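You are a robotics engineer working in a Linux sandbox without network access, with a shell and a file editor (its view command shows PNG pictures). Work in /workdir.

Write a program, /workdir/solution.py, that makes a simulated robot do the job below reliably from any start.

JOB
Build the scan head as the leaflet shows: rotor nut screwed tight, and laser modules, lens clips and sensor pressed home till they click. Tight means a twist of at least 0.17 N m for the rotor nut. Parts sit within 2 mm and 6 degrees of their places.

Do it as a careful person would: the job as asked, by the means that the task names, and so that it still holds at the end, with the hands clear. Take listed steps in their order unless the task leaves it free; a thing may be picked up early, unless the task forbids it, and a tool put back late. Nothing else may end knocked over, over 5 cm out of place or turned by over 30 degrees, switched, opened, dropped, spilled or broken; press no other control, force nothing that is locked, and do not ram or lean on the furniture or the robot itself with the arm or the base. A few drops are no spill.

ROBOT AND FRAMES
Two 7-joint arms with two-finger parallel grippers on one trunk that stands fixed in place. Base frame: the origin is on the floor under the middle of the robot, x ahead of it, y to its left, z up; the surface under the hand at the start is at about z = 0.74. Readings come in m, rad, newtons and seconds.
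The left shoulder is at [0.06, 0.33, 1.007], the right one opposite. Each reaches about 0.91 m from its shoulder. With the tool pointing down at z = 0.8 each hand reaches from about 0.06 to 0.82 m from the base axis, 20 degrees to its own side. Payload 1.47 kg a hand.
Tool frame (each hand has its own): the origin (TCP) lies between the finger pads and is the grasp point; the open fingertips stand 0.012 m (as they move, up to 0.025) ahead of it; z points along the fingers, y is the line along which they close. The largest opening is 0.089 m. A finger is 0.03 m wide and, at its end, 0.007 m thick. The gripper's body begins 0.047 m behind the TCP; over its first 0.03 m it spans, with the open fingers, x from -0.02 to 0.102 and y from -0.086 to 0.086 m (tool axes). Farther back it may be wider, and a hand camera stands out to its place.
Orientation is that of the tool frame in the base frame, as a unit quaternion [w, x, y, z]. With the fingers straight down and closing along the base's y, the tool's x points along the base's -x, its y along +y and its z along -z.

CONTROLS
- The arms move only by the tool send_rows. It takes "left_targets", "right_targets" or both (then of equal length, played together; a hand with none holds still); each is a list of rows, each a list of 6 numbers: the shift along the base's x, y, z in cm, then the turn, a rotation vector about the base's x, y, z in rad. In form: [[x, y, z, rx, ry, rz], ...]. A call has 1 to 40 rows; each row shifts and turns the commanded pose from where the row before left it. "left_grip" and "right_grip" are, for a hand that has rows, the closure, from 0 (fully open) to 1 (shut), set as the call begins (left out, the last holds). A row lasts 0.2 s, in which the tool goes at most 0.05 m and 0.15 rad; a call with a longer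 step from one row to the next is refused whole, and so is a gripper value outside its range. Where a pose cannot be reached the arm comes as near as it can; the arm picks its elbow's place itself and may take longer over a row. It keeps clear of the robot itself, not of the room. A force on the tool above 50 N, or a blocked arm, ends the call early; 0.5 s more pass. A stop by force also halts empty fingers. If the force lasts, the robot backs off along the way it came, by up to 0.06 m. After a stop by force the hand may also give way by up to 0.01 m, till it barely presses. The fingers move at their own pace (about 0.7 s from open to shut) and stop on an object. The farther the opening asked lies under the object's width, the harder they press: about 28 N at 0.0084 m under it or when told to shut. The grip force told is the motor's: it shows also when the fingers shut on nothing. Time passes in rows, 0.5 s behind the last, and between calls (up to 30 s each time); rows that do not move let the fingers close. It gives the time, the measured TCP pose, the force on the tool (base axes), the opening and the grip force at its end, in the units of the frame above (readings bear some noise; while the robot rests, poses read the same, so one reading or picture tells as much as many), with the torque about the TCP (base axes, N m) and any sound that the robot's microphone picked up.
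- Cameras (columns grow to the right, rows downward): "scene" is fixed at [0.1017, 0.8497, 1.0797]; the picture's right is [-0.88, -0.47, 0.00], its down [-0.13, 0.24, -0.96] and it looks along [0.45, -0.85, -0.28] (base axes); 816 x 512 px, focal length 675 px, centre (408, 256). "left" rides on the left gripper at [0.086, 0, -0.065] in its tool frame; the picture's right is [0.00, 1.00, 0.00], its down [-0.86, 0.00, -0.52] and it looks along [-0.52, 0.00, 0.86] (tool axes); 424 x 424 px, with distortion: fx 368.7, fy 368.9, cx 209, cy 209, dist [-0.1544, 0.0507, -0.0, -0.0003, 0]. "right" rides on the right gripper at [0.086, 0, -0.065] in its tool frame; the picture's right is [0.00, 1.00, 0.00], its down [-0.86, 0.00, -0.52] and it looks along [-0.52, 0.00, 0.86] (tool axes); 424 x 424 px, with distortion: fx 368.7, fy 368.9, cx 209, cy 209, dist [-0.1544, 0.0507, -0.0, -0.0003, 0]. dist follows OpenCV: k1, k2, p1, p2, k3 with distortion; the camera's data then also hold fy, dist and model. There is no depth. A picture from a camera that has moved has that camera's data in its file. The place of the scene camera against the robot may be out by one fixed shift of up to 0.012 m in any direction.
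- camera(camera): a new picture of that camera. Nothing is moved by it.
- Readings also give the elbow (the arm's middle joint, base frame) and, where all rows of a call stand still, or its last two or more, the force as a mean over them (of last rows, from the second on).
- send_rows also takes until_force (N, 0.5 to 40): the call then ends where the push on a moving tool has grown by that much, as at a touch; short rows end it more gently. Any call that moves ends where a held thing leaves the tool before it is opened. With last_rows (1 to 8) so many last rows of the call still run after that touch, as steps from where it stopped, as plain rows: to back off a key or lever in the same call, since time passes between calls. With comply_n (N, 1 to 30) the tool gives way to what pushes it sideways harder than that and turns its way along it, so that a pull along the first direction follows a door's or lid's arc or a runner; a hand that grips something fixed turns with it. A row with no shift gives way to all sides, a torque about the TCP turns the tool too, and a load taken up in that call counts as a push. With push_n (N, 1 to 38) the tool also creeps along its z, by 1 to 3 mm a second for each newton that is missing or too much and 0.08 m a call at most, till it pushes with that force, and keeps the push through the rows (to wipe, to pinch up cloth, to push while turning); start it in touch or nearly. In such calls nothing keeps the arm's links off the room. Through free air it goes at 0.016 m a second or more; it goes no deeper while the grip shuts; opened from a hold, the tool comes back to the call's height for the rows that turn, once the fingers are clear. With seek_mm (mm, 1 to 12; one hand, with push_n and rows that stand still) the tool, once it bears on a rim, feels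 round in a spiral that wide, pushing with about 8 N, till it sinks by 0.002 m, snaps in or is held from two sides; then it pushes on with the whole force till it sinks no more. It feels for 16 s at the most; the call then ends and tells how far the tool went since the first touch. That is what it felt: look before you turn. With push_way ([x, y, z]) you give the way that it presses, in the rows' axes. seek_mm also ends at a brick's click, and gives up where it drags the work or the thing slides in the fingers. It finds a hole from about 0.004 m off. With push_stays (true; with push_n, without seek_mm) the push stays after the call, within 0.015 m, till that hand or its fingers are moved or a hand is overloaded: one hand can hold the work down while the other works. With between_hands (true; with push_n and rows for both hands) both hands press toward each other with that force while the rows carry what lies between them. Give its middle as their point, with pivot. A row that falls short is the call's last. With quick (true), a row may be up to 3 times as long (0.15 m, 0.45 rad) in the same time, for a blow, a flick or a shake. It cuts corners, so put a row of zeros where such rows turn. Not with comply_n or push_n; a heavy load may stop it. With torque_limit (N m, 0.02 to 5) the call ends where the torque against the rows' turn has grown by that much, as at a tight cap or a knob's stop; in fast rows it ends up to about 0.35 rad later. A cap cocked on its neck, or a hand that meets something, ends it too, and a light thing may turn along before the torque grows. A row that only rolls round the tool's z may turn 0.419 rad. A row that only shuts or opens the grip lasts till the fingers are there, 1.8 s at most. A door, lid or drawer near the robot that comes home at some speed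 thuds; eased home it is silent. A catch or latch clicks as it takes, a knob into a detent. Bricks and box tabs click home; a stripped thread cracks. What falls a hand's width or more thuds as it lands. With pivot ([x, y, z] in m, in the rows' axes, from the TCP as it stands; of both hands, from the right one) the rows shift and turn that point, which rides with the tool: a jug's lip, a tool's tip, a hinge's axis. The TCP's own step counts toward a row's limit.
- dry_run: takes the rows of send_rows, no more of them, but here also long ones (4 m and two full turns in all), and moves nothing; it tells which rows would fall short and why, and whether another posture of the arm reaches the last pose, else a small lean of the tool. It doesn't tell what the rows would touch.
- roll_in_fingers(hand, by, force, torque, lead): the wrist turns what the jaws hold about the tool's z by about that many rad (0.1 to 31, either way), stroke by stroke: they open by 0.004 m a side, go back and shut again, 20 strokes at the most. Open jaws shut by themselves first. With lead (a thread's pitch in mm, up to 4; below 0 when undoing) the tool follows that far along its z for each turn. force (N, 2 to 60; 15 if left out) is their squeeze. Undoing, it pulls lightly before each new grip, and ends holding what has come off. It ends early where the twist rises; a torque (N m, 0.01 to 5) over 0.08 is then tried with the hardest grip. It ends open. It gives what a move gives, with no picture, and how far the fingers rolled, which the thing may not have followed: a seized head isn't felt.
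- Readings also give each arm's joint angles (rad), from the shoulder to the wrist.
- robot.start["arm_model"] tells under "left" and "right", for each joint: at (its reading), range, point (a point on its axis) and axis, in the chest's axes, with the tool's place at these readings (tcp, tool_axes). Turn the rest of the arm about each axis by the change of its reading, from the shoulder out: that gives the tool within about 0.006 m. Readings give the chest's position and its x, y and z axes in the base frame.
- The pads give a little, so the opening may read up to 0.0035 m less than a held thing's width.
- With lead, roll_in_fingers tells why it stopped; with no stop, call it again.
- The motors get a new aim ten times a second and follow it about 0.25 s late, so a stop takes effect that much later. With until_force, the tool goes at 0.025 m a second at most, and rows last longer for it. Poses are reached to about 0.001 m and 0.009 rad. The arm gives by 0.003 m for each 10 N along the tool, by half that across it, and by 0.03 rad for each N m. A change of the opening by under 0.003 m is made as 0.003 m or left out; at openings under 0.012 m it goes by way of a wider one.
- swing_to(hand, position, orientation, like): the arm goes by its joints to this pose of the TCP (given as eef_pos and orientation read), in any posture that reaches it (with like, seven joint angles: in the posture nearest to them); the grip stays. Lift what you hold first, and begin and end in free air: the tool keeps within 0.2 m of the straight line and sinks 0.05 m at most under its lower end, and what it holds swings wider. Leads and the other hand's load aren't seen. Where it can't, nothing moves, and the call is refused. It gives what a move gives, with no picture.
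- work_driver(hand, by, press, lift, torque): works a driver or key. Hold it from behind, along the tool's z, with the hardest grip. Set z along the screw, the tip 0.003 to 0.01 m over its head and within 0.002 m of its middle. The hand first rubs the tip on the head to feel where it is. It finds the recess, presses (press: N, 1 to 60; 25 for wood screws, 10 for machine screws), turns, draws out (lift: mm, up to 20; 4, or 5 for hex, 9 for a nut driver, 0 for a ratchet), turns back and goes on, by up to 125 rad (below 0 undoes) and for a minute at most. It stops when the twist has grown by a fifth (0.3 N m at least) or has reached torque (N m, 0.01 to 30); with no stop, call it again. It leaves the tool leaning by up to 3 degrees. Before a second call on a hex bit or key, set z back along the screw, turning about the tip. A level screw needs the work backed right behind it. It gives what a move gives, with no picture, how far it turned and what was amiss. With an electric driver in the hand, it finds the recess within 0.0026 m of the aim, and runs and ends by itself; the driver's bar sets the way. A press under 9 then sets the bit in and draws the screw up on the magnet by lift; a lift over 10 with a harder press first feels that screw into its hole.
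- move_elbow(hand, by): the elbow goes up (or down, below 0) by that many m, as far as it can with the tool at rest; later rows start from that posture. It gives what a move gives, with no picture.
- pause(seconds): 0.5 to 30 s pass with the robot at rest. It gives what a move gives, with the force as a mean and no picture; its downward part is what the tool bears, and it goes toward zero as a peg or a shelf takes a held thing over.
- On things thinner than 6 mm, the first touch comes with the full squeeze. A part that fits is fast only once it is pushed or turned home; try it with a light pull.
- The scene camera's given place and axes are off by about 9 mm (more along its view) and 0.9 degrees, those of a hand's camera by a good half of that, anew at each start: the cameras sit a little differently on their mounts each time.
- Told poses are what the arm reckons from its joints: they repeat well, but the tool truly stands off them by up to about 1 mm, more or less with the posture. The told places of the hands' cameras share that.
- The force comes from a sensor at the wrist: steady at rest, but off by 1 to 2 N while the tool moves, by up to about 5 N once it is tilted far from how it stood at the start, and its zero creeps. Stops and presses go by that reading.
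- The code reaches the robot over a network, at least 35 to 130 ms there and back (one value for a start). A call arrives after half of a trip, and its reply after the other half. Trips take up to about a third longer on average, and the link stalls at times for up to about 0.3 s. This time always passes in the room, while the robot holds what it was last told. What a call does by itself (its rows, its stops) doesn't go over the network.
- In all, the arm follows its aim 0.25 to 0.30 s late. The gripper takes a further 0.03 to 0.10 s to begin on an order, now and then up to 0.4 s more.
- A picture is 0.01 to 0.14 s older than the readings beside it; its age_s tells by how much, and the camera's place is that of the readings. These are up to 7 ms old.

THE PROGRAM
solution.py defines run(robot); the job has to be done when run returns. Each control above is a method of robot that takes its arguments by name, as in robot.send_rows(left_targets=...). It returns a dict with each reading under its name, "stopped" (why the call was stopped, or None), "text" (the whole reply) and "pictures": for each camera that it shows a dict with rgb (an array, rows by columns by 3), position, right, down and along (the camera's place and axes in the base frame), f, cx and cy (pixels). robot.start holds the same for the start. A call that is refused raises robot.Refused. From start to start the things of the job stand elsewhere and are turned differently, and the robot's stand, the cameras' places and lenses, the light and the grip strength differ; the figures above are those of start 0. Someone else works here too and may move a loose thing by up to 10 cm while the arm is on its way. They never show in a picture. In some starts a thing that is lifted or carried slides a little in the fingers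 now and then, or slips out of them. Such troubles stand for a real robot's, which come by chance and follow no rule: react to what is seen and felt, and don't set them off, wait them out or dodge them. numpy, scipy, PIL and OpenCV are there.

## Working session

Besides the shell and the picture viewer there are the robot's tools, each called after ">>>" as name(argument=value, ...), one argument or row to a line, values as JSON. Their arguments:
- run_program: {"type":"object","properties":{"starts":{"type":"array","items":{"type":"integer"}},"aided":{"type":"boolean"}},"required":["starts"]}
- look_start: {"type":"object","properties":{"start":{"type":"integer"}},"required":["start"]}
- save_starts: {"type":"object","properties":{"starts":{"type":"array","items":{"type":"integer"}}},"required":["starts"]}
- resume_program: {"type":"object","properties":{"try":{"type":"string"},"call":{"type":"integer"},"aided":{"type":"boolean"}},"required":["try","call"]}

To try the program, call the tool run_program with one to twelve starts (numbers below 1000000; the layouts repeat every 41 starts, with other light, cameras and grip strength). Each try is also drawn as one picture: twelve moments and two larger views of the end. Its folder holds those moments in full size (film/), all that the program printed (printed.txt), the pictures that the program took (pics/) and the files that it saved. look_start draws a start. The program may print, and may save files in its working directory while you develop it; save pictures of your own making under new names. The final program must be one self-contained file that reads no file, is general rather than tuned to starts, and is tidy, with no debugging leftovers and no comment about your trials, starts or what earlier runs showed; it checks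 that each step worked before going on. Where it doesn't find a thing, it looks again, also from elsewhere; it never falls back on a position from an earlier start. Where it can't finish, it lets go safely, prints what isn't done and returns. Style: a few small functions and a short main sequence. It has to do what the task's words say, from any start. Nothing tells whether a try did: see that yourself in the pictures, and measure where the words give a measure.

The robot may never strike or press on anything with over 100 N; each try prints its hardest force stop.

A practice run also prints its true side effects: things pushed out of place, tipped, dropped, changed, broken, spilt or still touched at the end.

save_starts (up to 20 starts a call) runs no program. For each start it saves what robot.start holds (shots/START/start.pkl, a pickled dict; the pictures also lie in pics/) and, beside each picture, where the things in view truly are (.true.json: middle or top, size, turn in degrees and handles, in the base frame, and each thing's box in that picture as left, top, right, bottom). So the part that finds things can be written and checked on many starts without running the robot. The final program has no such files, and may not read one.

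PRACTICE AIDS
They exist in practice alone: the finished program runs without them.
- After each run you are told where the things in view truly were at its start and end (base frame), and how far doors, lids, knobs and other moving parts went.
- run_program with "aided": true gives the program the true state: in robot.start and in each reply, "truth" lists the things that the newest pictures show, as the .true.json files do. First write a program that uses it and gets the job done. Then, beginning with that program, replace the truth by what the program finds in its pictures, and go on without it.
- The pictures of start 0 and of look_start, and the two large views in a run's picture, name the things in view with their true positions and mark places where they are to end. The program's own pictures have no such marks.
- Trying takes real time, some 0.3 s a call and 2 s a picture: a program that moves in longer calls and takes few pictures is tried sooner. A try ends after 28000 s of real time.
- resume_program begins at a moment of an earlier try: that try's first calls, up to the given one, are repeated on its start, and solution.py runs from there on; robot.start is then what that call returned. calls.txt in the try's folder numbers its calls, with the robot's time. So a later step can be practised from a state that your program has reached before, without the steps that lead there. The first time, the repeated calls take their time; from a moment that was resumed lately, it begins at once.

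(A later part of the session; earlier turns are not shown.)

```bash
cd /workdir/dev; cat src/c_sight.py src/d_arm.py
```

```text
# ---------------------------------------------------------------- sight

GAMMA = 2.2


def cast(eye, rays, scene):
    """The depth and the colour that each ray meets in a list of (model, pose)."""
    depth, colour = np.full(len(rays), np.inf), np.tile(TONES[BENCH, 0], (len(rays), 1))
    axis = unit(rays.sum(0))
    fan = norm(rays - axis, axis=1).max(initial=0)
    for model, T in scene:
        origin = (eye - T[:3, 3]) @ T[:3, :3]
        to = model.middles - origin
        far = norm(to, axis=1)
        aside = norm(to - far[:, None] * (axis @ T[:3, :3]), axis=1)
        for piece in np.flatnonzero(aside < 1.2 * model.radii + fan * far):
            ray = np.flatnonzero((rays @ (T[:3, :3] @ to[piece])) ** 2 > far[piece] ** 2 - model.radii[piece] ** 2)
            if len(ray):
                planes, (side, top) = model.planes[piece], TONES[model.materials[piece]]
                normals = planes[:, :3] @ T[:3, :3].T
                slope = normals @ rays[ray].T + 1e-12
                t = (planes[:, 3] - planes[:, :3] @ origin)[:, None] / slope
                entering = np.where(slope < 0, t, -np.inf)
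                first, last = entering.max(0), np.where(slope > 0, t, np.inf).min(0)
                hit = (first > 0) & (first < np.minimum(last, depth[ray]))
                up = np.maximum(normals[entering[:, hit].argmax(0), 2:], 0)
                depth[ray[hit]], colour[ray[hit]] = first[hit], side + up * (top - side)
    return depth, colour


def sample(image, pixels, smooth=cv2.INTER_LINEAR):
    return cv2.remap(image, pixels.astype(np.float32), None, smooth, borderMode=cv2.BORDER_REPLICATE)


class View:
    """A hand camera's picture, free of distortion, with the camera's pose T."""
    SIZE, CENTRE = 464, 231.5

    def __init__(self, picture, width, correction):
        self.f = f = picture["f"]
        lens = np.array([[f, 0, picture["cx"]], [0, picture["fy"], picture["cy"]], [0, 0, 1]])
        ideal = np.array([[f, 0, self.CENTRE], [0, f, self.CENTRE], [0, 0, 1]])
        source = cv2.initUndistortRectifyMap(lens, np.array(picture["dist"], float), None, ideal,
                                             (self.SIZE, self.SIZE), cv2.CV_32FC2)[0]
        light = sample((picture["rgb"].astype(np.float32) / 255) ** GAMMA, source, cv2.INTER_CUBIC)
        self.light = cv2.GaussianBlur(np.maximum(light, 0), (0, 0), 0.6)
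        self.rgb = 255 * self.light ** (1 / GAMMA)
        axes = np.array([picture["right"], picture["down"], picture["along"]]).T
        self.told = pose(picture["position"], rot(rotvec(axes)))
        self.tool, self.T = self.told @ inv(MOUNT), self.told @ correction
        self.fingers = (Model(hand_pieces(width)[0], 1), self.tool)
        self.valid = ((source > 2) & (source < len(picture["rgb"]) - 3)).all(2).astype(np.uint8)
        self.open = self.clear_of([])
        self.bench, self.blurred = self.bench_colour(), {}

    def bench_colour(self):
        """The commonest colour that isn't as pale as the plate or the leaflet."""
        rgb = self.rgb[::4, ::4][self.open[::4, ::4] > 0]
        greens = np.linspace(45, 125, 41)
        votes = np.exp(-np.square((rgb[:, 1, None] - greens) / 8)).sum(0)
        return np.median(rgb[abs(rgb[:, 1] - greens[votes.argmax()]) < 15], axis=0)

    def clear_of(self, scene):
        """1 for the pixels that show neither the fingers nor anything of the scene, 0 for the others."""
        mask = self.valid.copy()
        for model, T in [self.fingers, *scene]:
            for corners in model.hulls:
                cv2.fillConvexPoly(mask, cv2.convexHull(self.project(apply(T, corners)).astype(np.int32)), 0)
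        return mask

    @property
    def eye(self):
        return self.T[:3, 3]

    def project(self, points):
        seen = (points - self.eye) @ self.T[:3, :3]
        return seen[..., :2] / np.maximum(seen[..., 2:], 0.01) * self.f + self.CENTRE

    def rays(self, pixels):
        return unit(np.insert(pixels - self.CENTRE, 2, self.f, -1)) @ self.T[:3, :3].T

    def shows(self, points, mask):
        """For each point, whether it falls on a set pixel of the mask."""
        u, v = np.moveaxis(np.clip(self.project(points) + 0.5, 0, self.SIZE - 1).astype(int), -1, 0)
        return mask[v, u] > 0

    def slopes(self, distance):
        """The slopes of the colours along the rows and columns, blurred by about a mm at that distance."""
        blur = max(round(self.f * MM / distance), 1)
        if blur not in self.blurred:
            soft = cv2.GaussianBlur(self.rgb, (0, 0), blur)
            self.blurred[blur] = np.dstack(np.gradient(soft, axis=(1, 0))) * np.float32(np.hypot(blur, 1.2) / 18)
        return self.blurred[blur]

    def edges(self, model, T, others):
        """The model's edge points that should show: each with its way across the edge, the change
        of colour there, and whether it is shiny, so that the change may go either way."""
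        points = apply(T, model.points)
        across = np.cross(unit(points - self.eye), model.tangents @ T[:3, :3].T)
        keep = self.shows(points, self.valid) & (norm(across, axis=1) > 0.3) & (points[:, 2] > BENCH_Z + 2 * MM)
        points, across = points[keep], unit(across[keep])
        rays = unit(points - self.eye) + across * np.array([-1.6, -0.03, 0.03, 1.6])[:, None, None] / self.f
        depth, colour = cast(self.eye, unit(rays).reshape(-1, 3), [(model, T), self.fingers, *others])
        steps = np.diff(colour.reshape(4, -1, 3), axis=0)
        before, step, after = norm(steps, axis=2)
        keep = abs(depth.reshape(4, -1)[1:3].min(0) - norm(points - self.eye, axis=1)) < 0.5 * MM
        keep &= (step > 45) & (np.maximum(before, after) < 0.45 * step)
        shiny = (colour[:, 2] > 254).reshape(4, -1).any(0)[keep, None]
        hue = unit(np.where(shiny, (2, 2, 1), steps[1, keep]))
        return apply(inv(T), points[keep]), across[keep] @ T[:3, :3], hue, shiny

    def match(self, T, edges, reach):
        """For each edge point: how its place goes with a nudge to T, how far off it is seen, how clearly."""
        points, across, hue = apply(T, edges[0]), edges[1] @ T[:3, :3].T, edges[2][..., None]
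        if not len(points):
            return np.zeros((0, 6)), np.zeros(0), np.zeros(0)
        plane = across @ self.T[:3, :2]
        normal, steps = unit(plane)[:, None], np.arange(-reach - 1, reach + 1.01, 0.5)
        line = self.project(points)[:, None] + normal * steps[:, None]
        profile = sum(sample(self.light, line + k * normal[..., ::-1] * (1, -1), cv2.INTER_CUBIC) for k in (-1, 0, 1)) / 3
        profile /= np.sqrt(profile.mean(1, keepdims=True) + 0.01)
        rise = ((profile[:, 2:] - profile[:, :-2]) @ hue)[..., 0]
        rise = np.where(edges[3], abs(rise), rise)
        left, middle, right, steps = rise[:, :-2], rise[:, 1:-1], rise[:, 2:], steps[2:-2]
        peaks = middle * ((middle >= left) & (middle > right))
        best = np.arange(len(points)), (peaks * np.exp(-0.5 * (steps / reach) ** 2)).argmax(1)
        bend = np.minimum(left[best] + right[best] - 2 * middle[best], -1e-9)
        distance = steps[best[1]] + 0.5 * np.clip((left[best] - right[best]) / bend / 2, -1, 1)
        slope = across * (self.f / ((points - self.eye) @ self.T[:3, 2]) / norm(plane, axis=1))[:, None]
        return np.c_[slope, np.cross(points - T[:3, 3], slope)], distance, np.clip((peaks[best] - 0.015) / 0.045, 0, 1)


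@dataclass
class Fit:
    T: np.ndarray
    doubt: np.ndarray  # the covariance of a nudge to T
    expected: int      # how many edge points should show
    share: float       # the share of them that does

    @property
    def evidence(self):
        return np.sqrt(self.expected) * (self.share - 0.4)


def fit(model, T, views, others, spread, reaches=(5, 3, 2), axes=np.eye(3)):
    """Lays a model's edges on those in the pictures; T may be off by spread, along and about the axes."""
    frame, start = np.kron(np.eye(2), axes), T
    prior = frame @ np.diag(1 / np.square(spread)) @ frame.T
    for count, reach in enumerate(reaches):
        if count % 3 == 0:
            edges = [view.edges(model, T, others) for view in views]
        matches = [view.match(T, its_edges, reach) for view, its_edges in zip(views, edges)]
        slopes, distances, clarity = map(np.concatenate, zip(*matches))
        step = np.zeros(6)
        for tolerance in np.geomspace(reach / 2, reach / 6, 5):
            weighted = slopes.T * clarity / (1 + ((distances - slopes @ step) / tolerance) ** 2)
            doubt = inv(weighted @ slopes + prior)
            step = doubt @ (weighted @ distances + prior @ offset(start, T))
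        T = nudged(T, step)
    found = clarity @ (abs(distances - slopes @ step) < 1)
    return Fit(T, doubt, len(clarity), found / max(len(clarity), 1))


def spread(level, height, tilt, turn):
    """Six doubts from mm across and along z, and degrees of tilt and of turn."""
    return np.r_[np.array([level, level, height]) * MM, np.radians([tilt, tilt, turn])]


def calibrated(sightings, plate):
    """The camera's true seat on the hand and the plate's pose, from (view, fit of the plate) pairs."""
    arm_noise = np.diag(np.square(spread(0.4, 0.4, 0.08, 0.08)))
    plate = pose([*plate[:2, 3], BENCH_Z + PLATE_THICKNESS], align(plate[:3, 2], Z) @ plate[:3, :3])

    def misfit(x):
        correction, moved = nudged(np.eye(4), x[:6]), nudged(plate, x[6:])
        return np.concatenate([x / np.r_[spread(6, 6, 0.6, 0.6), spread(30, 1, 0.05, 5)]] + [
            np.linalg.solve(np.linalg.cholesky(found.doubt + arm_noise),
                            offset(view.told @ correction @ inv(view.T) @ found.T, moved))
            for view, found in sightings])

    x = least_squares(misfit, np.zeros(12), x_scale=MM).x
    return nudged(np.eye(4), x[:6]), nudged(plate, x[6:])


# ---------------------------------------------------------------- arms

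OPEN = 0.0888


class Arm:
    """One arm: its readings, its kinematics and its plain moves."""

    def __init__(self, robot, side):
        self.robot, self.side, self.reply = robot, side, robot.start
        model = robot.start["arm_model"][side]
        chest = pose(robot.start["chest position"], np.array(robot.start["chest axes"]).T)
        self.zero, self.limits = np.array(model["at"]), np.array(model["range"])
        self.pivots, self.axes = apply(chest, np.array(model["point"])), np.array(model["axis"]) @ chest[:3, :3].T
        self.end = chest @ pose(model["tcp"], np.array(model["tool_axes"]).T)
        self.shoulder, self.aim, self.correction = self.pivots[0], self.tool, np.eye(4)
        self.other, self.load, self.parked, self.barred, self.heard = None, None, False, [], ""

    def reading(self, name):
        return np.array(self.reply[f"{self.side}_{name}"])

    @property
    def tool(self):
        turn = Rotation.from_quat(np.roll(self.reading("orientation"), -1))
        return pose(self.reading("eef_pos"), turn.as_matrix())

    @property
    def width(self):
        return float(self.reading("width"))

    def chain(self, joints):
        """For rows of joint angles: the tool's poses, and the joints' places and axes."""
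        turns = rot((self.axes * (joints - self.zero)[..., None]).reshape(-1, 3)).reshape(-1, 7, 3, 3)
        T, pivots, axes = np.tile(np.eye(4), (len(joints), 1, 1)), [], []
        for i, (pivot, axis) in enumerate(zip(self.pivots, self.axes)):
            pivots.append(T[:, :3, :3] @ pivot + T[:, :3, 3])
            axes.append(T[:, :3, :3] @ axis)
            T[:, :3, :3] = T[:, :3, :3] @ turns[:, i]
            T[:, :3, 3] = pivots[-1] - T[:, :3, :3] @ pivot
        return T @ self.end, np.stack(pivots, 1), np.stack(axes, 1)

    def postures(self, goals):
        """An elbow-up posture for each tool pose, the wrist's place in it, and whether it is a good one."""
        out = goals[:, :3, 3] - 0.2 * goals[:, :3, 2] - self.shoulder
        joints = np.tile([0, 0.3, 0, 1.6, 0, 1.2, 0], (len(goals), 1))
        joints[:, 0] = np.arctan2(out[:, 1], out[:, 0]) * self.axes[0, 2]
        roll = self.chain(joints)[0].transpose(0, 2, 1)[:, :3, :3] @ goals[:, :3, :3]
        joints[:, 6] = -np.arctan2(roll[:, 1, 0] - roll[:, 0, 1], roll[:, 0, 0] + roll[:, 1, 1])
        for _ in range(10):
            tools, pivots, axes = self.chain(joints)
            turn = rotvec(goals[:, :3, :3] @ tools[:, :3, :3].transpose(0, 2, 1))
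            error = np.c_[goals[:, :3, 3] - tools[:, :3, 3], 0.2 * turn]
            effect = np.concatenate([np.cross(axes, tools[:, None, :3, 3] - pivots), 0.2 * axes], 2)
            effect[:, 2] = 0  # the upper arm doesn't roll
            step = (effect @ np.linalg.solve(effect.transpose(0, 2, 1) @ effect + 1e-4 * np.eye(6), error[..., None]))[..., 0]
            joints += step / np.maximum(1, abs(step).max(1, keepdims=True) / 0.7)
        joints[:, 6] = (joints[:, 6] + np.pi) % (2 * np.pi) - np.pi
        wrist = pivots[:, 5]
        good = (norm(error, axis=1) < MM) & (norm(wrist - self.shoulder, axis=1) < 0.64) & (wrist[:, 0] > 0.14)
        good &= np.minimum(joints - self.limits[:, 0], self.limits[:, 1] - joints).min(1) > 0.14
        for barred in self.barred:
            good &= abs(joints - barred).max(1) > 0.2
        return joints, wrist, good & (joints[:, 5] > 0.25) & (joints[:, 0] < 1.25)

    def call(self, control, **arguments):
        """Uses a control of the robot. Returns why it was stopped, if it was."""
        try:
            self.reply = getattr(self.robot, control)(**arguments)
        except self.robot.Refused as refusal:
            raise NoWay(refusal)
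        self.heard += self.reply.get("heard", "")
        return self.reply["stopped"]

    def send(self, path, **options):
        """Plays tool poses as rows."""
        rows, scale = [], np.repeat([100, 1], 3)
        for T in path:
            row = offset(T, self.aim) * scale
            rows.append(np.r_[row[:3].round(2), row[3:].round(3)])
            self.aim = nudged(self.aim, rows[-1] / scale)
        stopped = self.call("send_rows", **{f"{self.side}_targets": np.array(rows).tolist()}, **options)
        if stopped or "push_n" in options:
            self.aim = self.tool
        return stopped

    def move(self, goal, step=0.04, **options):
        """Goes straight to a pose."""
        way = offset(goal, self.aim)
        count = min(int(max(norm(way[:3]) / step, norm(way[3:]) / 0.1)) + 1, 40)
        return self.send([nudged(self.aim, way * (i + 1) / count) for i in range(count)], **options)

    def grip(self, width):
        self.send([self.aim], **{f"{self.side}_grip": float(np.clip(1 - width / OPEN, 0, 1))})

    def swing(self, goal, joints):
        stopped = self.call("swing_to", hand=self.side, position=goal[:3, 3].tolist(), like=joints.tolist(),
                            orientation=np.roll(Rotation.from_matrix(goal[:3, :3]).as_quat(), 1).tolist())
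        self.aim = self.tool if stopped else goal
        return stopped

    def look(self):
        return View(self.robot.camera(camera=self.side)["pictures"][self.side], self.width, self.correction)
```

```bash
cd /workdir/dev; cat src/e_find.py src/f_world.py
```

```text
# ---------------------------------------------------------------- telling parts apart

CELL = 3 * MM
GRID = np.stack(np.meshgrid(np.arange(0.1, 1.1, CELL), np.arange(-0.85, 0.75, CELL), BENCH_Z, indexing="ij"), -1)[:, :, 0]


def contrast(rgb, bench):
    return np.log((rgb + 25) / (bench + 25))


def morph(image, how, across, along):
    return cv2.morphologyEx(image, how, np.ones((int(along / CELL) | 1, int(across / CELL) | 1), np.uint8))


def find_plate(views):
    """The plate's rough pose, by matching its picture from above."""
    def pattern(green, shown):
        logs = np.log(green + 20) * shown
        return np.float32(logs - shown * cv2.GaussianBlur(logs, (0, 0), 5) / (cv2.GaussianBlur(shown, (0, 0), 5) + 1e-3))

    span, top = np.arange(-70, 71) * CELL, GRID + Z * PLATE_THICKNESS
    seen = sum(pattern(sample(v.rgb, v.project(top))[..., 1], 1.0 * v.shows(top, v.open)) for v in views)
    rays = unit(np.stack(np.meshgrid(span, span, -5, indexing="ij"), -1).reshape(-1, 3))
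    green = cast(5 * Z, rays, [(BASE_PLATE, np.eye(4))])[1][:, 1].reshape(len(span), -1)
    drawn, tries = pattern(cv2.GaussianBlur(green, (0, 0), 0.7), np.ones_like(green)), []
    for degrees in np.arange(-120.0, -59, 2):
        turned = cv2.warpAffine(drawn, cv2.getRotationMatrix2D((70, 70), degrees, 1), drawn.shape)
        scores = cv2.filter2D(seen, -1, turned, borderType=cv2.BORDER_CONSTANT)
        tries.append((scores.max(), pose(top.reshape(-1, 3)[scores.argmax()]) @ spin(degrees)))
    return max(tries, key=lambda t: t[0])[1]


def find_leaflet(views, plate):
    """The pose of the leaflet's stand behind the plate: where a pale sheet is paler than its surround."""
    slope = np.array([0, 0.5, 0.866])
    inside, outside = (np.array(
        [X * x + slope * gap for gap in gaps for x in np.linspace(-0.2, 0.2, 15)]
        + [X * side * (0.21 - gap) + slope * up for gap in gaps for side in (-1, 1) for up in np.linspace(0.02, 0.2, 8)])
        for gaps in ((0.006, 0.012), (-0.004, -0.010)))
    poses = np.array([plate @ seat(x, y, 0, degrees) for x in range(-132, 133, 6)
                      for y in range(220, 300, 4) for degrees in range(-16, 17, 2)])
    scores = 0
    for view in views:
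        pale = np.clip(contrast(view.rgb, view.bench)[..., 1] / 0.4, 0, 1).astype(np.float32)
        a, b = ((poses[:, :3, :3] @ (points - Z * 0.011).T + poses[:, :3, 3:]).transpose(0, 2, 1)
                for points in (inside, outside))
        shown = view.shows(a, view.open) & view.shows(b, view.open)
        scores += ((sample(pale, view.project(a)) - sample(pale, view.project(b))) * shown).sum(1)
    return poses[scores.argmax()]


def blots(view, scene):
    """Spots on the bench that nothing in the scene explains, each with its colour, the largest first."""
    shown = view.shows(GRID, cv2.erode(view.clear_of(scene), np.ones((7, 7), np.uint8)))
    red, green, blue = np.moveaxis(contrast(sample(view.rgb, view.project(GRID)), view.bench), -1, 0) * shown
    bare = cv2.blur(1.0 * shown * (abs(green) < 0.35), (31, 31)) / (cv2.blur(1.0 * shown, (31, 31)) + 0.05)
    found, gloss = [], np.maximum(blue - np.maximum(green, 0), 0) / 2
    for material, image, least in ((WHITE, green, 0.25), (RED, red - green + gloss, 0.45), (BLACK, -red, 0.38)):
        lines = np.maximum(morph(image, cv2.MORPH_OPEN, 0, 0.13), morph(image, cv2.MORPH_OPEN, 0.13, 0))
        mask = morph(np.uint8((image - np.maximum(lines, 0) > least) & (bare > 0.4)), cv2.MORPH_CLOSE, 0.008, 0.008)
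        _, labels, stats, _ = cv2.connectedComponentsWithStats(mask)
        fatness = cv2.GaussianBlur(np.float32(mask), (0, 0), 3)
        for label in np.flatnonzero((stats[:, 4] > 7) & (stats[:, 4] < 600)):
            own = fatness * (labels == label)
            middle = GRID[own > 0.7 * own.max()].mean(0)
            ray = view.eye - middle
            found.append((stats[label, 4], middle + ray / ray[2] * 0.014, material))
    return [blot[1:] for blot in sorted(found, key=lambda blot: -blot[0])]


RESTING = spread(4, 0.6, 0.4, 12)


def square(reach, step):
    span = step * np.arange(-round(reach / step), round(reach / step) + 1)
    return np.stack(np.meshgrid(span, span, 0), -1)[:, :, 0]


def sliding(view, model, T, shifts, heed=None):
    """How well a picture bears out a model's edges, for each shift of its pose; heed weights the pixels."""
    points, across, hue, shiny = view.edges(model, T, [])
    if len(points) < 5:
        return np.zeros(shifts.shape[:-1], np.float32)
    pixels = view.project(apply(T, points)[:, None] + shifts.reshape(-1, 3))
    ways = unit(across @ T[:3, :3].T @ view.T[:3, :2])[:, :, None] * hue[:, None]
    rises = (sample(view.slopes(norm(T[:3, 3] - view.eye)), pixels) @ np.float32(ways.reshape(-1, 6, 1)))[..., 0]
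    scores = np.clip(np.where(shiny, abs(rises), rises), -0.5, 1) - 0.4
    return (scores if heed is None else (scores + 0.1) * sample(heed, pixels)).sum(0).reshape(shifts.shape[:-1])


@dataclass
class Guess:
    kind: Kind
    T: np.ndarray
    evidence: float


def best_shift(kind, T, shifts, scores):
    return Guess(kind, pose(shifts.reshape(-1, 3)[scores.argmax()]) @ T, scores.max())


def distinct(guesses, within, most):
    """The best guesses that differ from each other."""
    kept = []
    for guess in sorted(guesses, key=lambda guess: -guess.evidence):
        if len(kept) < most and not any(g.kind is guess.kind and g.kind.alike(g.T, guess.T, within) for g in kept):
            kept.append(guess)
    return kept


def weighed(guess, view, others):
    """A guess at a resting part, fitted to one more picture, with what that adds to the evidence."""
    found = fit(guess.kind.model, guess.T, [view], others, RESTING, (4, 3, 2, 2))
    return Guess(guess.kind, found.T, guess.evidence + found.evidence)


def guesses(view, spot, kinds, others, fallen):
    """What may rest on the bench at a spot, the likeliest first."""
    shifts = square(0.016, 1.8 * MM)
    rough = [best_shift(kind, T, shifts, sliding(view, kind.coarse, T, shifts))
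             for kind in kinds for T in kind.lies(*spot[:2], fallen)]
    least = max(0.4 * max(guess.evidence for guess in rough), 1)
    rough = distinct([guess for guess in rough if guess.evidence > least], 6 * MM, 10)
    priors = [Guess(g.kind, g.T, -0.6 * (max(g.kind.rests @ g.T[2, :3]) < 0.9)) for g in rough]
    return distinct([weighed(guess, view, others) for guess in priors], 4 * MM, 4)


def unexplained(view, scene, furniture):
    """1 for the pixels clear of the furniture and of all edges of the scene, 0 for the others."""
    free = np.float32(view.clear_of(furniture))
    for model, T in scene:
        u, v = np.clip(view.project(apply(T, model.points)) + 0.5, 0, view.SIZE - 1).astype(int).T
        free[v, u] = 0
    return cv2.erode(free, np.ones((5, 5), np.uint8))


def fallen_poses(views, kind, spot, reach, scene, furniture):
    """Fits of a part that lies anyhow and on anything near a spot, from pictures of several sides; the best first."""
    step = max(reach / 36, 1.5 * MM)
    level = square(reach, step)
    shifts = level + np.arange(-0.022, 0.027, 0.004)[:, None, None, None] * Z
    prepared, rough = [], []
    for view in views:  # a shift up or down shows as a level one does
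        rays = spot + shifts - view.eye
        same = (view.eye - spot + rays * (spot - view.eye)[2] / rays[..., 2:] - level[0, 0]) / step
        prepared.append((view, unexplained(view, scene, furniture), same[..., :2].reshape(len(shifts), -1, 2)))
    for T in kind.lies(*spot[:2], True):
        T = pose(spot - apply(T, kind.middle)) @ T
        scores = sum(sample(sliding(view, kind.coarse, T, level, heed), same) for view, heed, same in prepared)
        rough.append(best_shift(kind, T, shifts, scores))
    fits = [fit(kind.model, guess.T, views, scene, spread(5, 5, 12, 12), (8, 6, 4, 3, 2, 2, 2))
            for guess in distinct(rough, 6 * MM, 16)]
    return sorted(fits, key=lambda found: -found.evidence)


# ---------------------------------------------------------------- what is where

@dataclass(eq=False)
class Part:
    kind: Kind
    T: np.ndarray
    place: int = None      # which of its kind's places it has been put in
    perched: bool = False  # whether it may lie askew, or on something

    @property
    def middle(self):
        return apply(self.T, self.kind.middle)

    def clashes(self, other):
        return self.kind.holds_point(self.T, other.middle) or other.kind.holds_point(other.T, self.middle)


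class Bench:
    """The plate, the leaflet and the parts, as last seen."""

    def __init__(self, plate):
        self.plate, self.parts = plate, []
        self.lost = plate[:3, 3]               # where a part last went missing
        self.upset, self.jolted = False, []    # whether any may have fallen; those in place that it may have hit
        self.leaflets = [plate @ seat(x, 200) for x in (-130, 130)]  # anywhere here, till it has been seen

    def scene(self, without=None):
        return [(BASE_PLATE, self.plate)] + [(p.kind.model, p.T) for p in self.parts if p is not without]

    def furniture(self):
        return [(FURNITURE, self.plate)] + [(LEAFLET, T) for T in self.leaflets]

    def relief(self, without=None):
        return Relief(self.scene(without) + self.furniture())

    def loose(self, kind=None):
        return [p for p in self.parts if p.place is None and kind in (None, p.kind)]

    def surplus(self, kind):
        return sum(p.kind is kind for p in self.parts) - len(kind.seats)

    def free(self, kind):
        """The numbers of a kind's places that are still empty."""
        return [i for i in range(len(kind.seats)) if not any(p.kind is kind and p.place == i for p in self.parts)]

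    def due(self):
        """The kinds of the parts that are still to go in, in their order."""
        return [kind for kind in KINDS for _ in self.free(kind)]

    def near(self, spot, distance):
        return [p for p in self.parts if norm((p.middle - spot)[:2]) < distance]

    def notice(self, view, without=None):
        """Brings the loose parts up to date with a picture, and adds those that are new in it."""
        for part in self.loose():
            if part is not without and not part.perched and view.shows(apply(part.T, part.kind.body), view.open).all():
                found = fit(part.kind.model, part.T, [view], self.scene(part), RESTING, (4, 3, 2))
                if found.expected > 20 and found.share < 0.4:
                    self.identify(view, part.middle, part.kind.colour, part)
        for spot, colour in blots(view, self.scene() + self.furniture()):
            if apply(inv(self.plate), spot)[1] > -0.2 and not self.near(spot, 0.022):
                self.identify(view, spot, colour)

    def identify(self, view, spot, colour, old=None):
        """Notes the part that a picture shows at a spot, in place of the old note."""
        kinds = [kind for kind in KINDS if kind.colour == colour]
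        for guess in guesses(view, spot, kinds, self.scene(old), self.upset)[:1]:
            part, others = Part(guess.kind, guess.T), [p for p in self.parts if p is not old]
            whole = view.shows(apply(guess.T, guess.kind.body), view.open).all()
            if whole and guess.evidence > 1.7 and not any(map(part.clashes, others)):
                self.parts = others + [part]

    def lose(self, part):
        self.parts.remove(part)
        self.lost = part.middle


class Relief:
    """How high things stand over each spot of the bench."""
    CORNER, STEP, SHAPE = np.array([0, -0.9]), 1.5 * MM, (1200, 800)

    def __init__(self, scene):
        self.maps = {0: np.full(self.SHAPE, BENCH_Z, np.float32)}
        hulls = [apply(T, corners) for model, T in scene for corners in model.hulls]
        for corners in sorted(hulls, key=lambda corners: corners[:, 2].max()):
            cv2.fillConvexPoly(self.maps[0], cv2.convexHull(self.cells(corners)), corners[:, 2].max())

    def cells(self, points):
        return ((points[..., :2] - self.CORNER) / self.STEP + 0.5).astype(np.int32)

    def room(self, points, margin):
        """The least height of each set of points over whatever stands within the margin of them."""
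        if margin not in self.maps:
            size = 2 * round(margin / self.STEP) + 1
            shape = cv2.MORPH_ELLIPSE if size < 20 else cv2.MORPH_RECT
            self.maps[margin] = cv2.dilate(self.maps[0], cv2.getStructuringElement(shape, (size, size)))
        u, v = np.moveaxis(self.cells(points), -1, 0)
        under = self.maps[margin][v.clip(0, self.SHAPE[0] - 1), u.clip(0, self.SHAPE[1] - 1)]
        return (points[..., 2] - under).min(-1)
```

```bash
cd /workdir/dev; cat src/g_plan.py
```

```text
# ---------------------------------------------------------------- choosing holds

@dataclass(eq=False)
class Hold:
    G: np.ndarray  # the tool's pose in the part's frame
    width: float
    cost: float
    fitting: bool = False
    gap: float = 5 * MM  # between an open finger and the part


@cache
def hand_points(width, gap):
    """Points all over the fingers, from shut on this width to open, and over the rest of the hand."""
    def filled(pieces, spacing):
        points = []
        for rings, _ in pieces:
            low, high = rings.min((0, 1)), rings.max((0, 1))
            grid = np.array(list(product(*map(np.linspace, low, high, ((high - low) / spacing + 2).astype(int)))))
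            points.append(grid[((grid == low) | (grid == high)).any(1)])
        return np.vstack(points)

    fingers, rest = hand_pieces(width, gap)
    return filled(fingers, 8 * MM), filled(rest, 22 * MM)


SHIFTS = np.mgrid[-18:19, -24:25].reshape(2, -1).T  # mm of the fingertips from the part's middle: aside, ahead


def hold_grid(kind, y, z):
    """For these tool axes and each of the shifts: the tool's pose, the fingertips' place, and how deep they hold."""
    x, points = np.cross(y, z), kind.outline
    low, high = (points @ y).min(), (points @ y).max()
    tips = kind.middle + y * ((low + high) / 2 - kind.middle @ y) + SHIFTS @ [x, z] * MM
    depths = np.min([np.minimum((tips @ z)[:, None] - MM - face @ z, 15 * MM - abs((tips @ x)[:, None] - face @ x)).max(1)
                     for face in (points[points @ y < low + 0.6 * MM], points[points @ y > high - 0.6 * MM])], 0)
    tools = np.tile(pose(rotation=np.array([x, y, z]).T), (len(tips), 1, 1))
    tools[:, :3, 3] = tips - z * fingertip(high - low)
    return tools, tips, depths, round(high - low, 4)


def best_hold(kind, y, z, ups, margin, fitting=False):
    """The deepest hold with these tool axes that keeps the fingers so many mm off the bench, for each way up."""
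    tools, tips, depths, width = hold_grid(kind, y, z)
    worth = depths - abs(SHIFTS[:, 0]) * 0.2 * MM - SHIFTS[:, 1] * 0.01 * MM
    for up in ups:
        worth[tips @ up - 16 * MM * abs(np.cross(y, z) @ up) < (kind.body @ up).min() + margin * MM] = -1
    best = worth.argmax()
    return Hold(tools[best], width, 0.6 - 40 * depths[best], fitting) if worth[best] > 2 * MM else None


@cache
def holds(kind):
    """The ways to take a part: to fit it, to carry it as it rests, and to turn it to another rest."""
    found = []
    for number, line in enumerate(kind.grips):
        for y, quarter, degrees in product((line, -line), range(4), (-25, -12, 0, 12, 25, 45)):
            z = rot(y * np.radians(90 * quarter + degrees)) @ (X if abs(y[2]) > 0.5 else -Z)
            ups = [up for up in kind.rests + kind.falls if up @ z < -0.4 and abs(up @ y) < 0.1]
            if number < kind.fitting and z[2] < -0.999:
                found.append(best_hold(kind, y, z, [Z], kind.bare, True))
            else:
                found += [best_hold(kind, y, z, [up], 2) for up in ups]
            found += [best_hold(kind, y, z, pair, 3) or best_hold(kind, y, z, pair, 1.5) for pair in combinations(ups, 2)]
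    return list({(hold.G.round(5).tobytes(), hold.fitting): hold for hold in found if hold}.values())


def moved(poses, points):
    return points @ poses[:, :3, :3].transpose(0, 2, 1) + poses[:, None, :3, 3]


def hold_costs(arms, options, poses, relief, slant=0.15):
    """For each pose of a part, each arm and each hold: how awkward it is; infinite if it can't be done."""
    costs, tried = np.full((len(poses), len(arms), len(options)), np.inf), []
    for h, hold in enumerate(options):
        tools, (fingers, hand) = poses @ hold.G, hand_points(hold.width, hold.gap)
        which = np.flatnonzero((tools[:, 2, 2] < -0.35) & (abs(tools[:, 2, 1]) < slant))
        which = which[relief.room(moved(tools[which], fingers), 1.5 * MM) > 0.3 * MM]
        which = which[relief.room(moved(tools[which], hand), 9 * MM) > 3 * MM]
        tight = relief.room(moved(tools[which], fingers), 4.5 * MM) < 0
        tried += [(p, h, tools[p], hold.cost + 0.7 * t + 0.6 * np.arccos(-tools[p, 2, 2].clip(-1))) for p, t in zip(which, tight)]
    if tried:
        p, h, tools, cost = map(np.array, zip(*tried))
        for a, arm in enumerate(arms):
            joints, wrists, good = arm.postures(tools)
            stretch = norm(wrists - arm.shoulder, axis=1)
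            good &= (relief.room(wrists[:, None], 0.06) > 0.06) & (stretch < 0.633) & (abs(joints[:, 6]) < 2.85)
            costs[p[good], a, h[good]] = (cost + 4 * np.maximum(stretch - 0.55, 0))[good]
    return costs


def spare_poses(kind, ups, plate, relief, seed):
    """Poses in which a part could be left on the bench, and the risk of each: it may be near
    other things or the bench's edge, or stand on an edge of its own and tip over."""
    chance = np.random.default_rng(seed)
    spots = chance.uniform((-0.38, -0.155, -0.012), (0.32, 0.2, -0.012), (4000, 1, 3))
    rim = np.insert(np.vstack([disc(kind.radius + 0.008, 12), disc(0.012, 5)]), 2, 0, axis=1)
    spots = spots[relief.room(apply(plate, spots + rim), 9 * MM) > 0][:300]
    poses = np.array([kind.resting(ups[chance.integers(len(ups))], x, y, chance.uniform(0, 360))
                      for x, y, _ in apply(plate, spots[:, 0])])
    tippy = (moved(poses, kind.body)[..., 2] < BENCH_Z + 0.01 * MM).sum(1) < 3
    return poses, 0.6 * (relief.room(apply(plate, spots), 0.06) < 0) + 12 * np.maximum(-0.07 - spots[:, 0, 1], 0) + 4 * tippy


@dataclass
class Step:
    arm: Arm
    part: Part
    hold: Hold
    goal: np.ndarray  # where the part is to go
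    place: int        # which of its places that is; None for a spot on the bench


def next_step(arms, bench, part):
    """The first move of the easiest way to bring a part into a free place; None if there is no way."""
    kind, relief = part.kind, bench.relief(part)
    places = [(i, bench.plate @ kind.seats[i] @ spin(360 * k / kind.folds))
              for i in bench.free(kind) for k in range(kind.folds)]
    numbers, goals = map(list, zip(*places))
    here = hold_costs(arms, holds(kind), part.T[None], relief)[0]
    there = hold_costs(arms, holds(kind), np.array(goals), relief) + [0 if h.fitting else np.inf for h in holds(kind)]
    for seed in range(3):
        if np.isfinite(here + there).any() or np.isinf(here).all():
            break
        spare, risks = spare_poses(kind, [Z] * 3 + kind.rests + kind.falls, bench.plate, relief, seed)
        costs = hold_costs(arms, holds(kind), spare, relief)
        detour = 1.5 + risks + norm(spare[:, :2, 3] - goals[0][:2, 3], axis=1)
        onward = there.min(0)
        for _ in range(4):
            stop = costs + ((costs + onward).min((1, 2)) + detour)[:, None, None]
            onward = np.minimum(onward, stop.min(0))
        numbers, goals, there = numbers + [None] * len(spare), goals + list(spare), np.vstack([there, stop])
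    total = here + there + 3 * norm(np.array(goals)[:, :2, 3] - part.middle[:2], axis=1)[:, None, None]
    g, a, h = np.unravel_index(total.argmin(), total.shape)
    return Step(arms[a], part, holds(kind)[h], goals[g], numbers[g]) if np.isfinite(total.min()) else None


@cache
def odd_holds(kind):
    """Many more holds, shallow and off-centre ones too, for a part that leans or is hemmed in."""
    found = []
    for line, side, degrees in product(kind.grips + [Y] * (kind is LASER), (1, -1), range(0, 360, 15)):
        y, poor = side * line, kind is LASER and line is Y  # its emitter gives a poor hold
        z = rot(y * np.radians(degrees)) @ (X if abs(y[2]) > 0.5 else -Z)
        tools, _, depths, width = hold_grid(kind, y, z)
        for aside, deep in product((-12, -6, 0, 6, 12), (3, 5, 8, 12)):
            which = np.flatnonzero((SHIFTS[:, 0] == aside) & (depths > deep * MM))
            if len(which):
                found.append(Hold(tools[which[0]], width, 1.5 - deep / 8 + abs(aside) / 20 + poor, gap=3 * MM))
    return found


def spare_spot(arm, bench, part, hold, seed):
    """A handy pose nearby on the bench to leave a part in with this hold, flat if that can be; None if there is none."""
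    kind, up, y, relief = part.kind, part.T[2, :3], hold.G[:3, 1], bench.relief(part)
    flat = sorted((face for face in [*kind.rests, *kind.falls, -X, -Y, -Z] if face @ up > 0.7 and abs(face @ y) < 0.1),
                  key=lambda face: -face @ up)
    for face in flat[:1] + [unit(up - y * (up @ y))]:
        spare, risks = spare_poses(kind, [face], bench.plate, relief, seed)
        costs = hold_costs([arm], [hold], spare, relief)[:, 0, 0] + 2 * risks + 5 * norm(spare[:, :3, 3] - part.middle, axis=1)
        costs += 30 * np.maximum(norm(spare[:, :2, 3] - arm.shoulder[:2], axis=1) - 0.58, 0)
        if np.isfinite(costs.min()):
            return spare[costs.argmin()]


def way_out(arms, bench, part):
    """A move that takes a part to an open spot by whatever hold there is; None if there is none."""
    options = odd_holds(part.kind)
    costs = hold_costs(arms, options, part.T[None], bench.relief(part), 0.7)[0]
    for a, h in np.transpose(np.unravel_index(costs.argsort(None)[:12], costs.shape)):
        goal = spare_spot(arms[a], bench, part, options[h], h) if np.isfinite(costs[a, h]) else None
        if goal is not None:
            return Step(arms[a], part, options[h], goal, None)
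```

```bash
cd /workdir/dev; cat src/h_travel.py
```

```text
# ---------------------------------------------------------------- getting about

STRIDE = np.array([0.9, 0.9, 0.9, 0.9, 0.9, 0.9, 3])  # rad a joint in one swing


@dataclass
class Load:
    part: Part
    hold: Hold
    T: np.ndarray  # the part's pose in the tool frame


def bulk(arm):
    """Points all over the hand and what it holds, in the tool frame."""
    held = [apply(arm.load.T, arm.load.part.kind.outline[::4])] if arm.load else []
    return np.vstack([*hand_points(round(arm.width, 3), 0), *held])


def headroom(arm, relief, tools, wrists):
    return np.minimum(relief.room(moved(tools, bulk(arm)), 0.012), relief.room(wrists[:, None], 0.06) - 0.06)


def route(arm, relief, goal, height):
    """The lowest free way from over the tool to over the goal: its two ends, and postures along it."""
    ends, drawn_in = np.array([arm.aim, goal]), np.array([0, -0.4, 0, 1.2, 0, 1.5, 0])
    lowest = moved(ends, bulk(arm))[..., 2].min(1)
    for detour, level in product((False, True), BENCH_Z + np.arange(height, 0.3, 0.02)):
        tops = np.array([raised(T, rise * (rise > 0.008)) for T, rise in zip(ends, level - lowest)])
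        (first, last), _, good = arm.postures(tops)
        if np.allclose(tops[0], arm.aim):
            first = arm.reading("joint angles")
        stops = [first, *[drawn_in + q * (1, 0, 0, 0, 0, 0, 1) for q in (first, last) if detour], last]
        path = np.vstack([np.linspace(a, b, 16 * int(max(abs(b - a) / STRIDE) + 1) + 1)[1:] for a, b in zip(stops, stops[1:])])
        tools, pivots, _ = arm.chain(path)
        if (good[1] and pivots[:, 5, 0].min() > 0.1 and headroom(arm, relief, tools, pivots[:, 5]).min() > 0.014
                and moved(tools, bulk(arm))[..., 2].min() > BENCH_Z + height - 0.012):
            return tops, path[15::16]
    raise NoWay("there is no free way")


def check(stopped):
    if stopped:
        raise Trouble(f"a move was stopped: {stopped}")


def travel(arm, bench, goal, parking=False):
    """Takes the tool up, across and down to a pose, with the other arm out of the way."""
    if not parking:
        park(arm.other, bench)
    arm.parked, relief = False, bench.relief(arm.load and arm.load.part)
    for height in (0.05, 0.09, 0.15):
        with suppress(NoWay):
            (start, end), postures = route(arm, relief, goal, height)
            if not np.allclose(start, arm.aim):
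                check(arm.move(start))
            for T, joints in zip([*arm.chain(postures)[0][:-1], end], postures):
                check(arm.swing(T, joints))
            return np.allclose(end, goal) or check(arm.move(goal, until_force=8))
    arm.barred.append(arm.postures(goal[None])[0][0])
    raise NoWay("there is no free way")


def park(arm, bench):
    if not arm.parked:
        side = np.sign(arm.shoulder[1])
        travel(arm, bench, pose([0.27, 0.58 * side, 1.05], rot(Z * -0.9 * side) @ DOWN), parking=True)
        arm.parked = True


def look_at(arms, bench, spot, distance, pitches=(0, 0.25, 0.5), yaws=range(0, 360, 15)):
    """A picture of a spot from the handiest side that gives a free view; None if there is none."""
    turns = np.array([rot(Z * np.radians(yaw)) @ rot(Y * pitch) @ DOWN for pitch in pitches for yaw in yaws])
    tools = np.array([pose(spot - R @ (MOUNT[:3, 3] + distance * MOUNT[:3, 2]), R) for R in turns])
    relief, options = bench.relief(), []
    sight_lines = spot + (moved(tools, MOUNT[None, :3, 3]) - spot) * np.linspace(0.2, 0.6, 12)[:, None]
    costs = np.repeat(np.arange(len(pitches)), len(yaws)) + 3 * (relief.room(sight_lines, 0.012) < 0.012)
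    for arm in arms:
        joints, wrists, good = arm.postures(tools)
        good &= headroom(arm, relief, tools, wrists) > 0.025
        effort = 0.3 * abs(joints - arm.reading("joint angles")).max(1) + 3 * norm(spot - arm.shoulder)
        options += [(cost, arm, T) for cost, T in zip((costs + effort)[good], tools[good])]
    for _, arm, T in sorted(options, key=lambda option: option[0])[:40:8]:
        try:
            travel(arm, bench, T)
            return arm.look()
        except Trouble:
            continue


# ---------------------------------------------------------------- looking round

ROUGHLY, FROM_AFAR = spread(10, 10, 1, 1), (20, 12, 7, 4, 2, 2)


def first_sight(arms):
    """The plate's rough pose, from where the hands start, high over the bench, or else from round there."""
    views = []
    for shift in (0 * Y, 0.12 * Y, -0.24 * Y, 0.12 * Y - 0.1 * X):
        for arm in arms:
            check(arm.move(pose(shift) @ arm.aim))
            views.append(arm.look())
        plate = find_plate(views)
        if any(fit(BASE_PLATE, plate, [view], [], ROUGHLY, FROM_AFAR).evidence > 10 for view in views):
            return plate
    raise Lost("the base plate was not found")


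def calibrate(arm, bench):
    """Finds the camera's true seat on the hand, and the plate, from pictures of the plate from all sides."""
    spot, sightings = apply(bench.plate, np.array([-0.05 * np.sign(arm.shoulder[1]), -0.02, 0])), []
    for count, pitch in enumerate((0.5, -0.1, 0.2, -0.1, 0.2, 0.5, -0.1, 0.2)):
        view = look_at([arm], bench, spot, 0.22, (pitch, pitch / 2), np.arange(-30, 31, 15) + 90 * count)
        found = view and fit(BASE_PLATE, bench.plate, [view], [], ROUGHLY, FROM_AFAR)
        if found and found.share > 0.7:
            sightings.append((view, found))
            arm.correction, bench.plate = calibrated(sightings, bench.plate)
        if len(sightings) == 4:
            return
    if len(sightings) < 2:
        raise Lost("the base plate was not seen clearly")


def survey(arms, bench):
    """Calibrates both cameras, and finds the leaflet and the loose parts."""
    views = []
    for arm, side in zip(arms, (-1, 1)):
        calibrate(arm, bench)
        for x, y in ((0.03, -0.08), (0.03, 0.19), (0.3, 0.17), (0.3, -0.07)):
            views.append(look_at([arm], bench, apply(bench.plate, np.array([side * x, y, 0])), 0.34, (0.5, 0.3)))
    bench.leaflets = [find_leaflet([view for view in views[1::4] + views[2::4] if view], bench.plate)]
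    for view in filter(None, views):
        bench.notice(view)


def plate_seen(view, bench, others):
    """The plate's pose as one picture shows it."""
    found = fit(BASE_PLATE, bench.plate, [view], others, spread(2, 1, 0.3, 0.3), (8, 5, 3, 2))
    return found.T if found.share > 0.6 else bench.plate


def all_round(arms, bench, spot):
    """Pictures of a spot from four sides, their poses put right by the plate that they show."""
    views = [look_at(arms, bench, spot, 0.25, (0.25, 0.1, 0.45), range(yaw - 30, yaw + 31, 15)) for yaw in (0, 90, 180, 270)]
    for view in filter(None, views):
        view.T = bench.plate @ inv(plate_seen(view, bench, bench.scene()[1:])) @ view.T
    return list(filter(None, views))


def hunt(arms, bench, kind, spot, reach):
    """Notes and returns a part that lies anyhow within reach of a spot, on the plate too; None if there is none."""
    spot = np.r_[spot[:2], BENCH_Z + 0.028]
    views = all_round(arms, bench, spot)
    for found in fallen_poses(views, kind, spot, reach, bench.scene(), bench.furniture()) if len(views) > 1 else []:
        flat = kind.settled(found.T)
        part = Part(kind, found.T, perched=True) if flat is None else Part(kind, flat)
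        if found.evidence > 4 and apply(part.T, kind.body)[:, 2].min() > BENCH_Z - 5 * MM and not any(map(part.clashes, bench.parts)):
            bench.parts.append(part)
            return part


def sits_right(part, views, bench, place):
    found = fit(part.kind.model, place, views, bench.scene(part), spread(2, 2, 6, 3), (6, 4, 3, 2, 2))
    shift = apply(found.T, part.kind.middle) - apply(place, part.kind.middle)
    return found.evidence >= 0 and norm(shift) < 1.8 * MM and norm(offset(found.T, place)[3:]) < np.radians(4.5)


def review(arms, bench, parts):
    """Looks whether parts sit right in their places; those that don't are to be taken out again."""
    views = parts and all_round(arms, bench, np.mean([part.middle for part in parts], 0))
    for part in parts:
        if views and not sits_right(part, views, bench, part.T):
            part.place, part.perched = None, True


def inspect(arms, bench, part):
    """Settles from close by what a loose part is and how it lies, from more sides if in doubt; None if it is gone."""
    if part.perched:
        bench.lose(part)
        return hunt(arms, bench, part.kind, part.middle, 0.025)
    top = np.degrees(np.arctan2(part.T[1, 2], part.T[0, 2]))  # one on its side tells most from its top or foot
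    ranked, view, others = [], None, bench.scene(part)
    for turn, distance in ((0, 0.19), (90, 0.21), (45, 0.28)):
        yaws = top + turn + np.add.outer((0, 180), range(-40, 41, 20)).ravel()
        view = look_at(arms, bench, part.middle, distance, (0, 0.2, 0.45), yaws)
        if not view:
            continue
        ranked = distinct([weighed(guess, view, others) for guess in ranked], 4 * MM, 4)
        for kinds, enough in (([part.kind], 1.7), ([k for k in KINDS if k.colour == part.kind.colour], 3)):
            if not ranked or ranked[0].evidence < enough:
                ranked = guesses(view, part.middle, kinds, others, True)
        lead = [guess.evidence for guess in ranked] + [0, 0]
        if lead[0] > max(lead[1] + 0.9, 1.7) or (lead[0] < 0.5 and turn):
            break
    there = bool(ranked) and ranked[0].evidence > 1.7
    if there:
        part.kind, part.T = ranked[0].kind, ranked[0].T
        bench.parts = [p for p in bench.parts if p is part or p.place is not None or not p.clashes(part)]
    else:
        bench.lose(part)
    if view:
        bench.notice(view, part)
    return part if there else None


def search(arms, bench, kind):
    """Looks for a missing part: among those of which there are too many, then outward from where one was lost."""
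    spots = apply(bench.plate, np.array(list(product(np.linspace(-0.38, 0.38, 5), (-0.13, 0.02, 0.17, 0.3), [-0.014]))))
    spots = [np.r_[bench.lost[:2], BENCH_Z], *sorted(spots, key=lambda spot: norm(spot - bench.lost))]
    for part in bench.loose():
        if part in bench.parts and bench.surplus(part.kind) > 0 > bench.surplus(kind):
            inspect(arms, bench, part)
    for pitches, yaws in (((0.4, 0.2), range(0, 360, 15)), ((0, 0.2), range(30, 151, 15)), ((0, 0.2), range(210, 331, 15))):
        for count, spot in enumerate(spots):
            if bench.surplus(kind) >= 0:
                return
            view = look_at(arms, bench, spot, 0.29, pitches, yaws)
            if view:
                bench.notice(view)
            if bench.upset and bench.surplus(kind) < 0 and count < 12:
                hunt(arms, bench, kind, spot, 0.1)
        bench.upset = True
    if bench.surplus(kind) < 0:
        raise Lost(f"a {kind.name} was not found")
```

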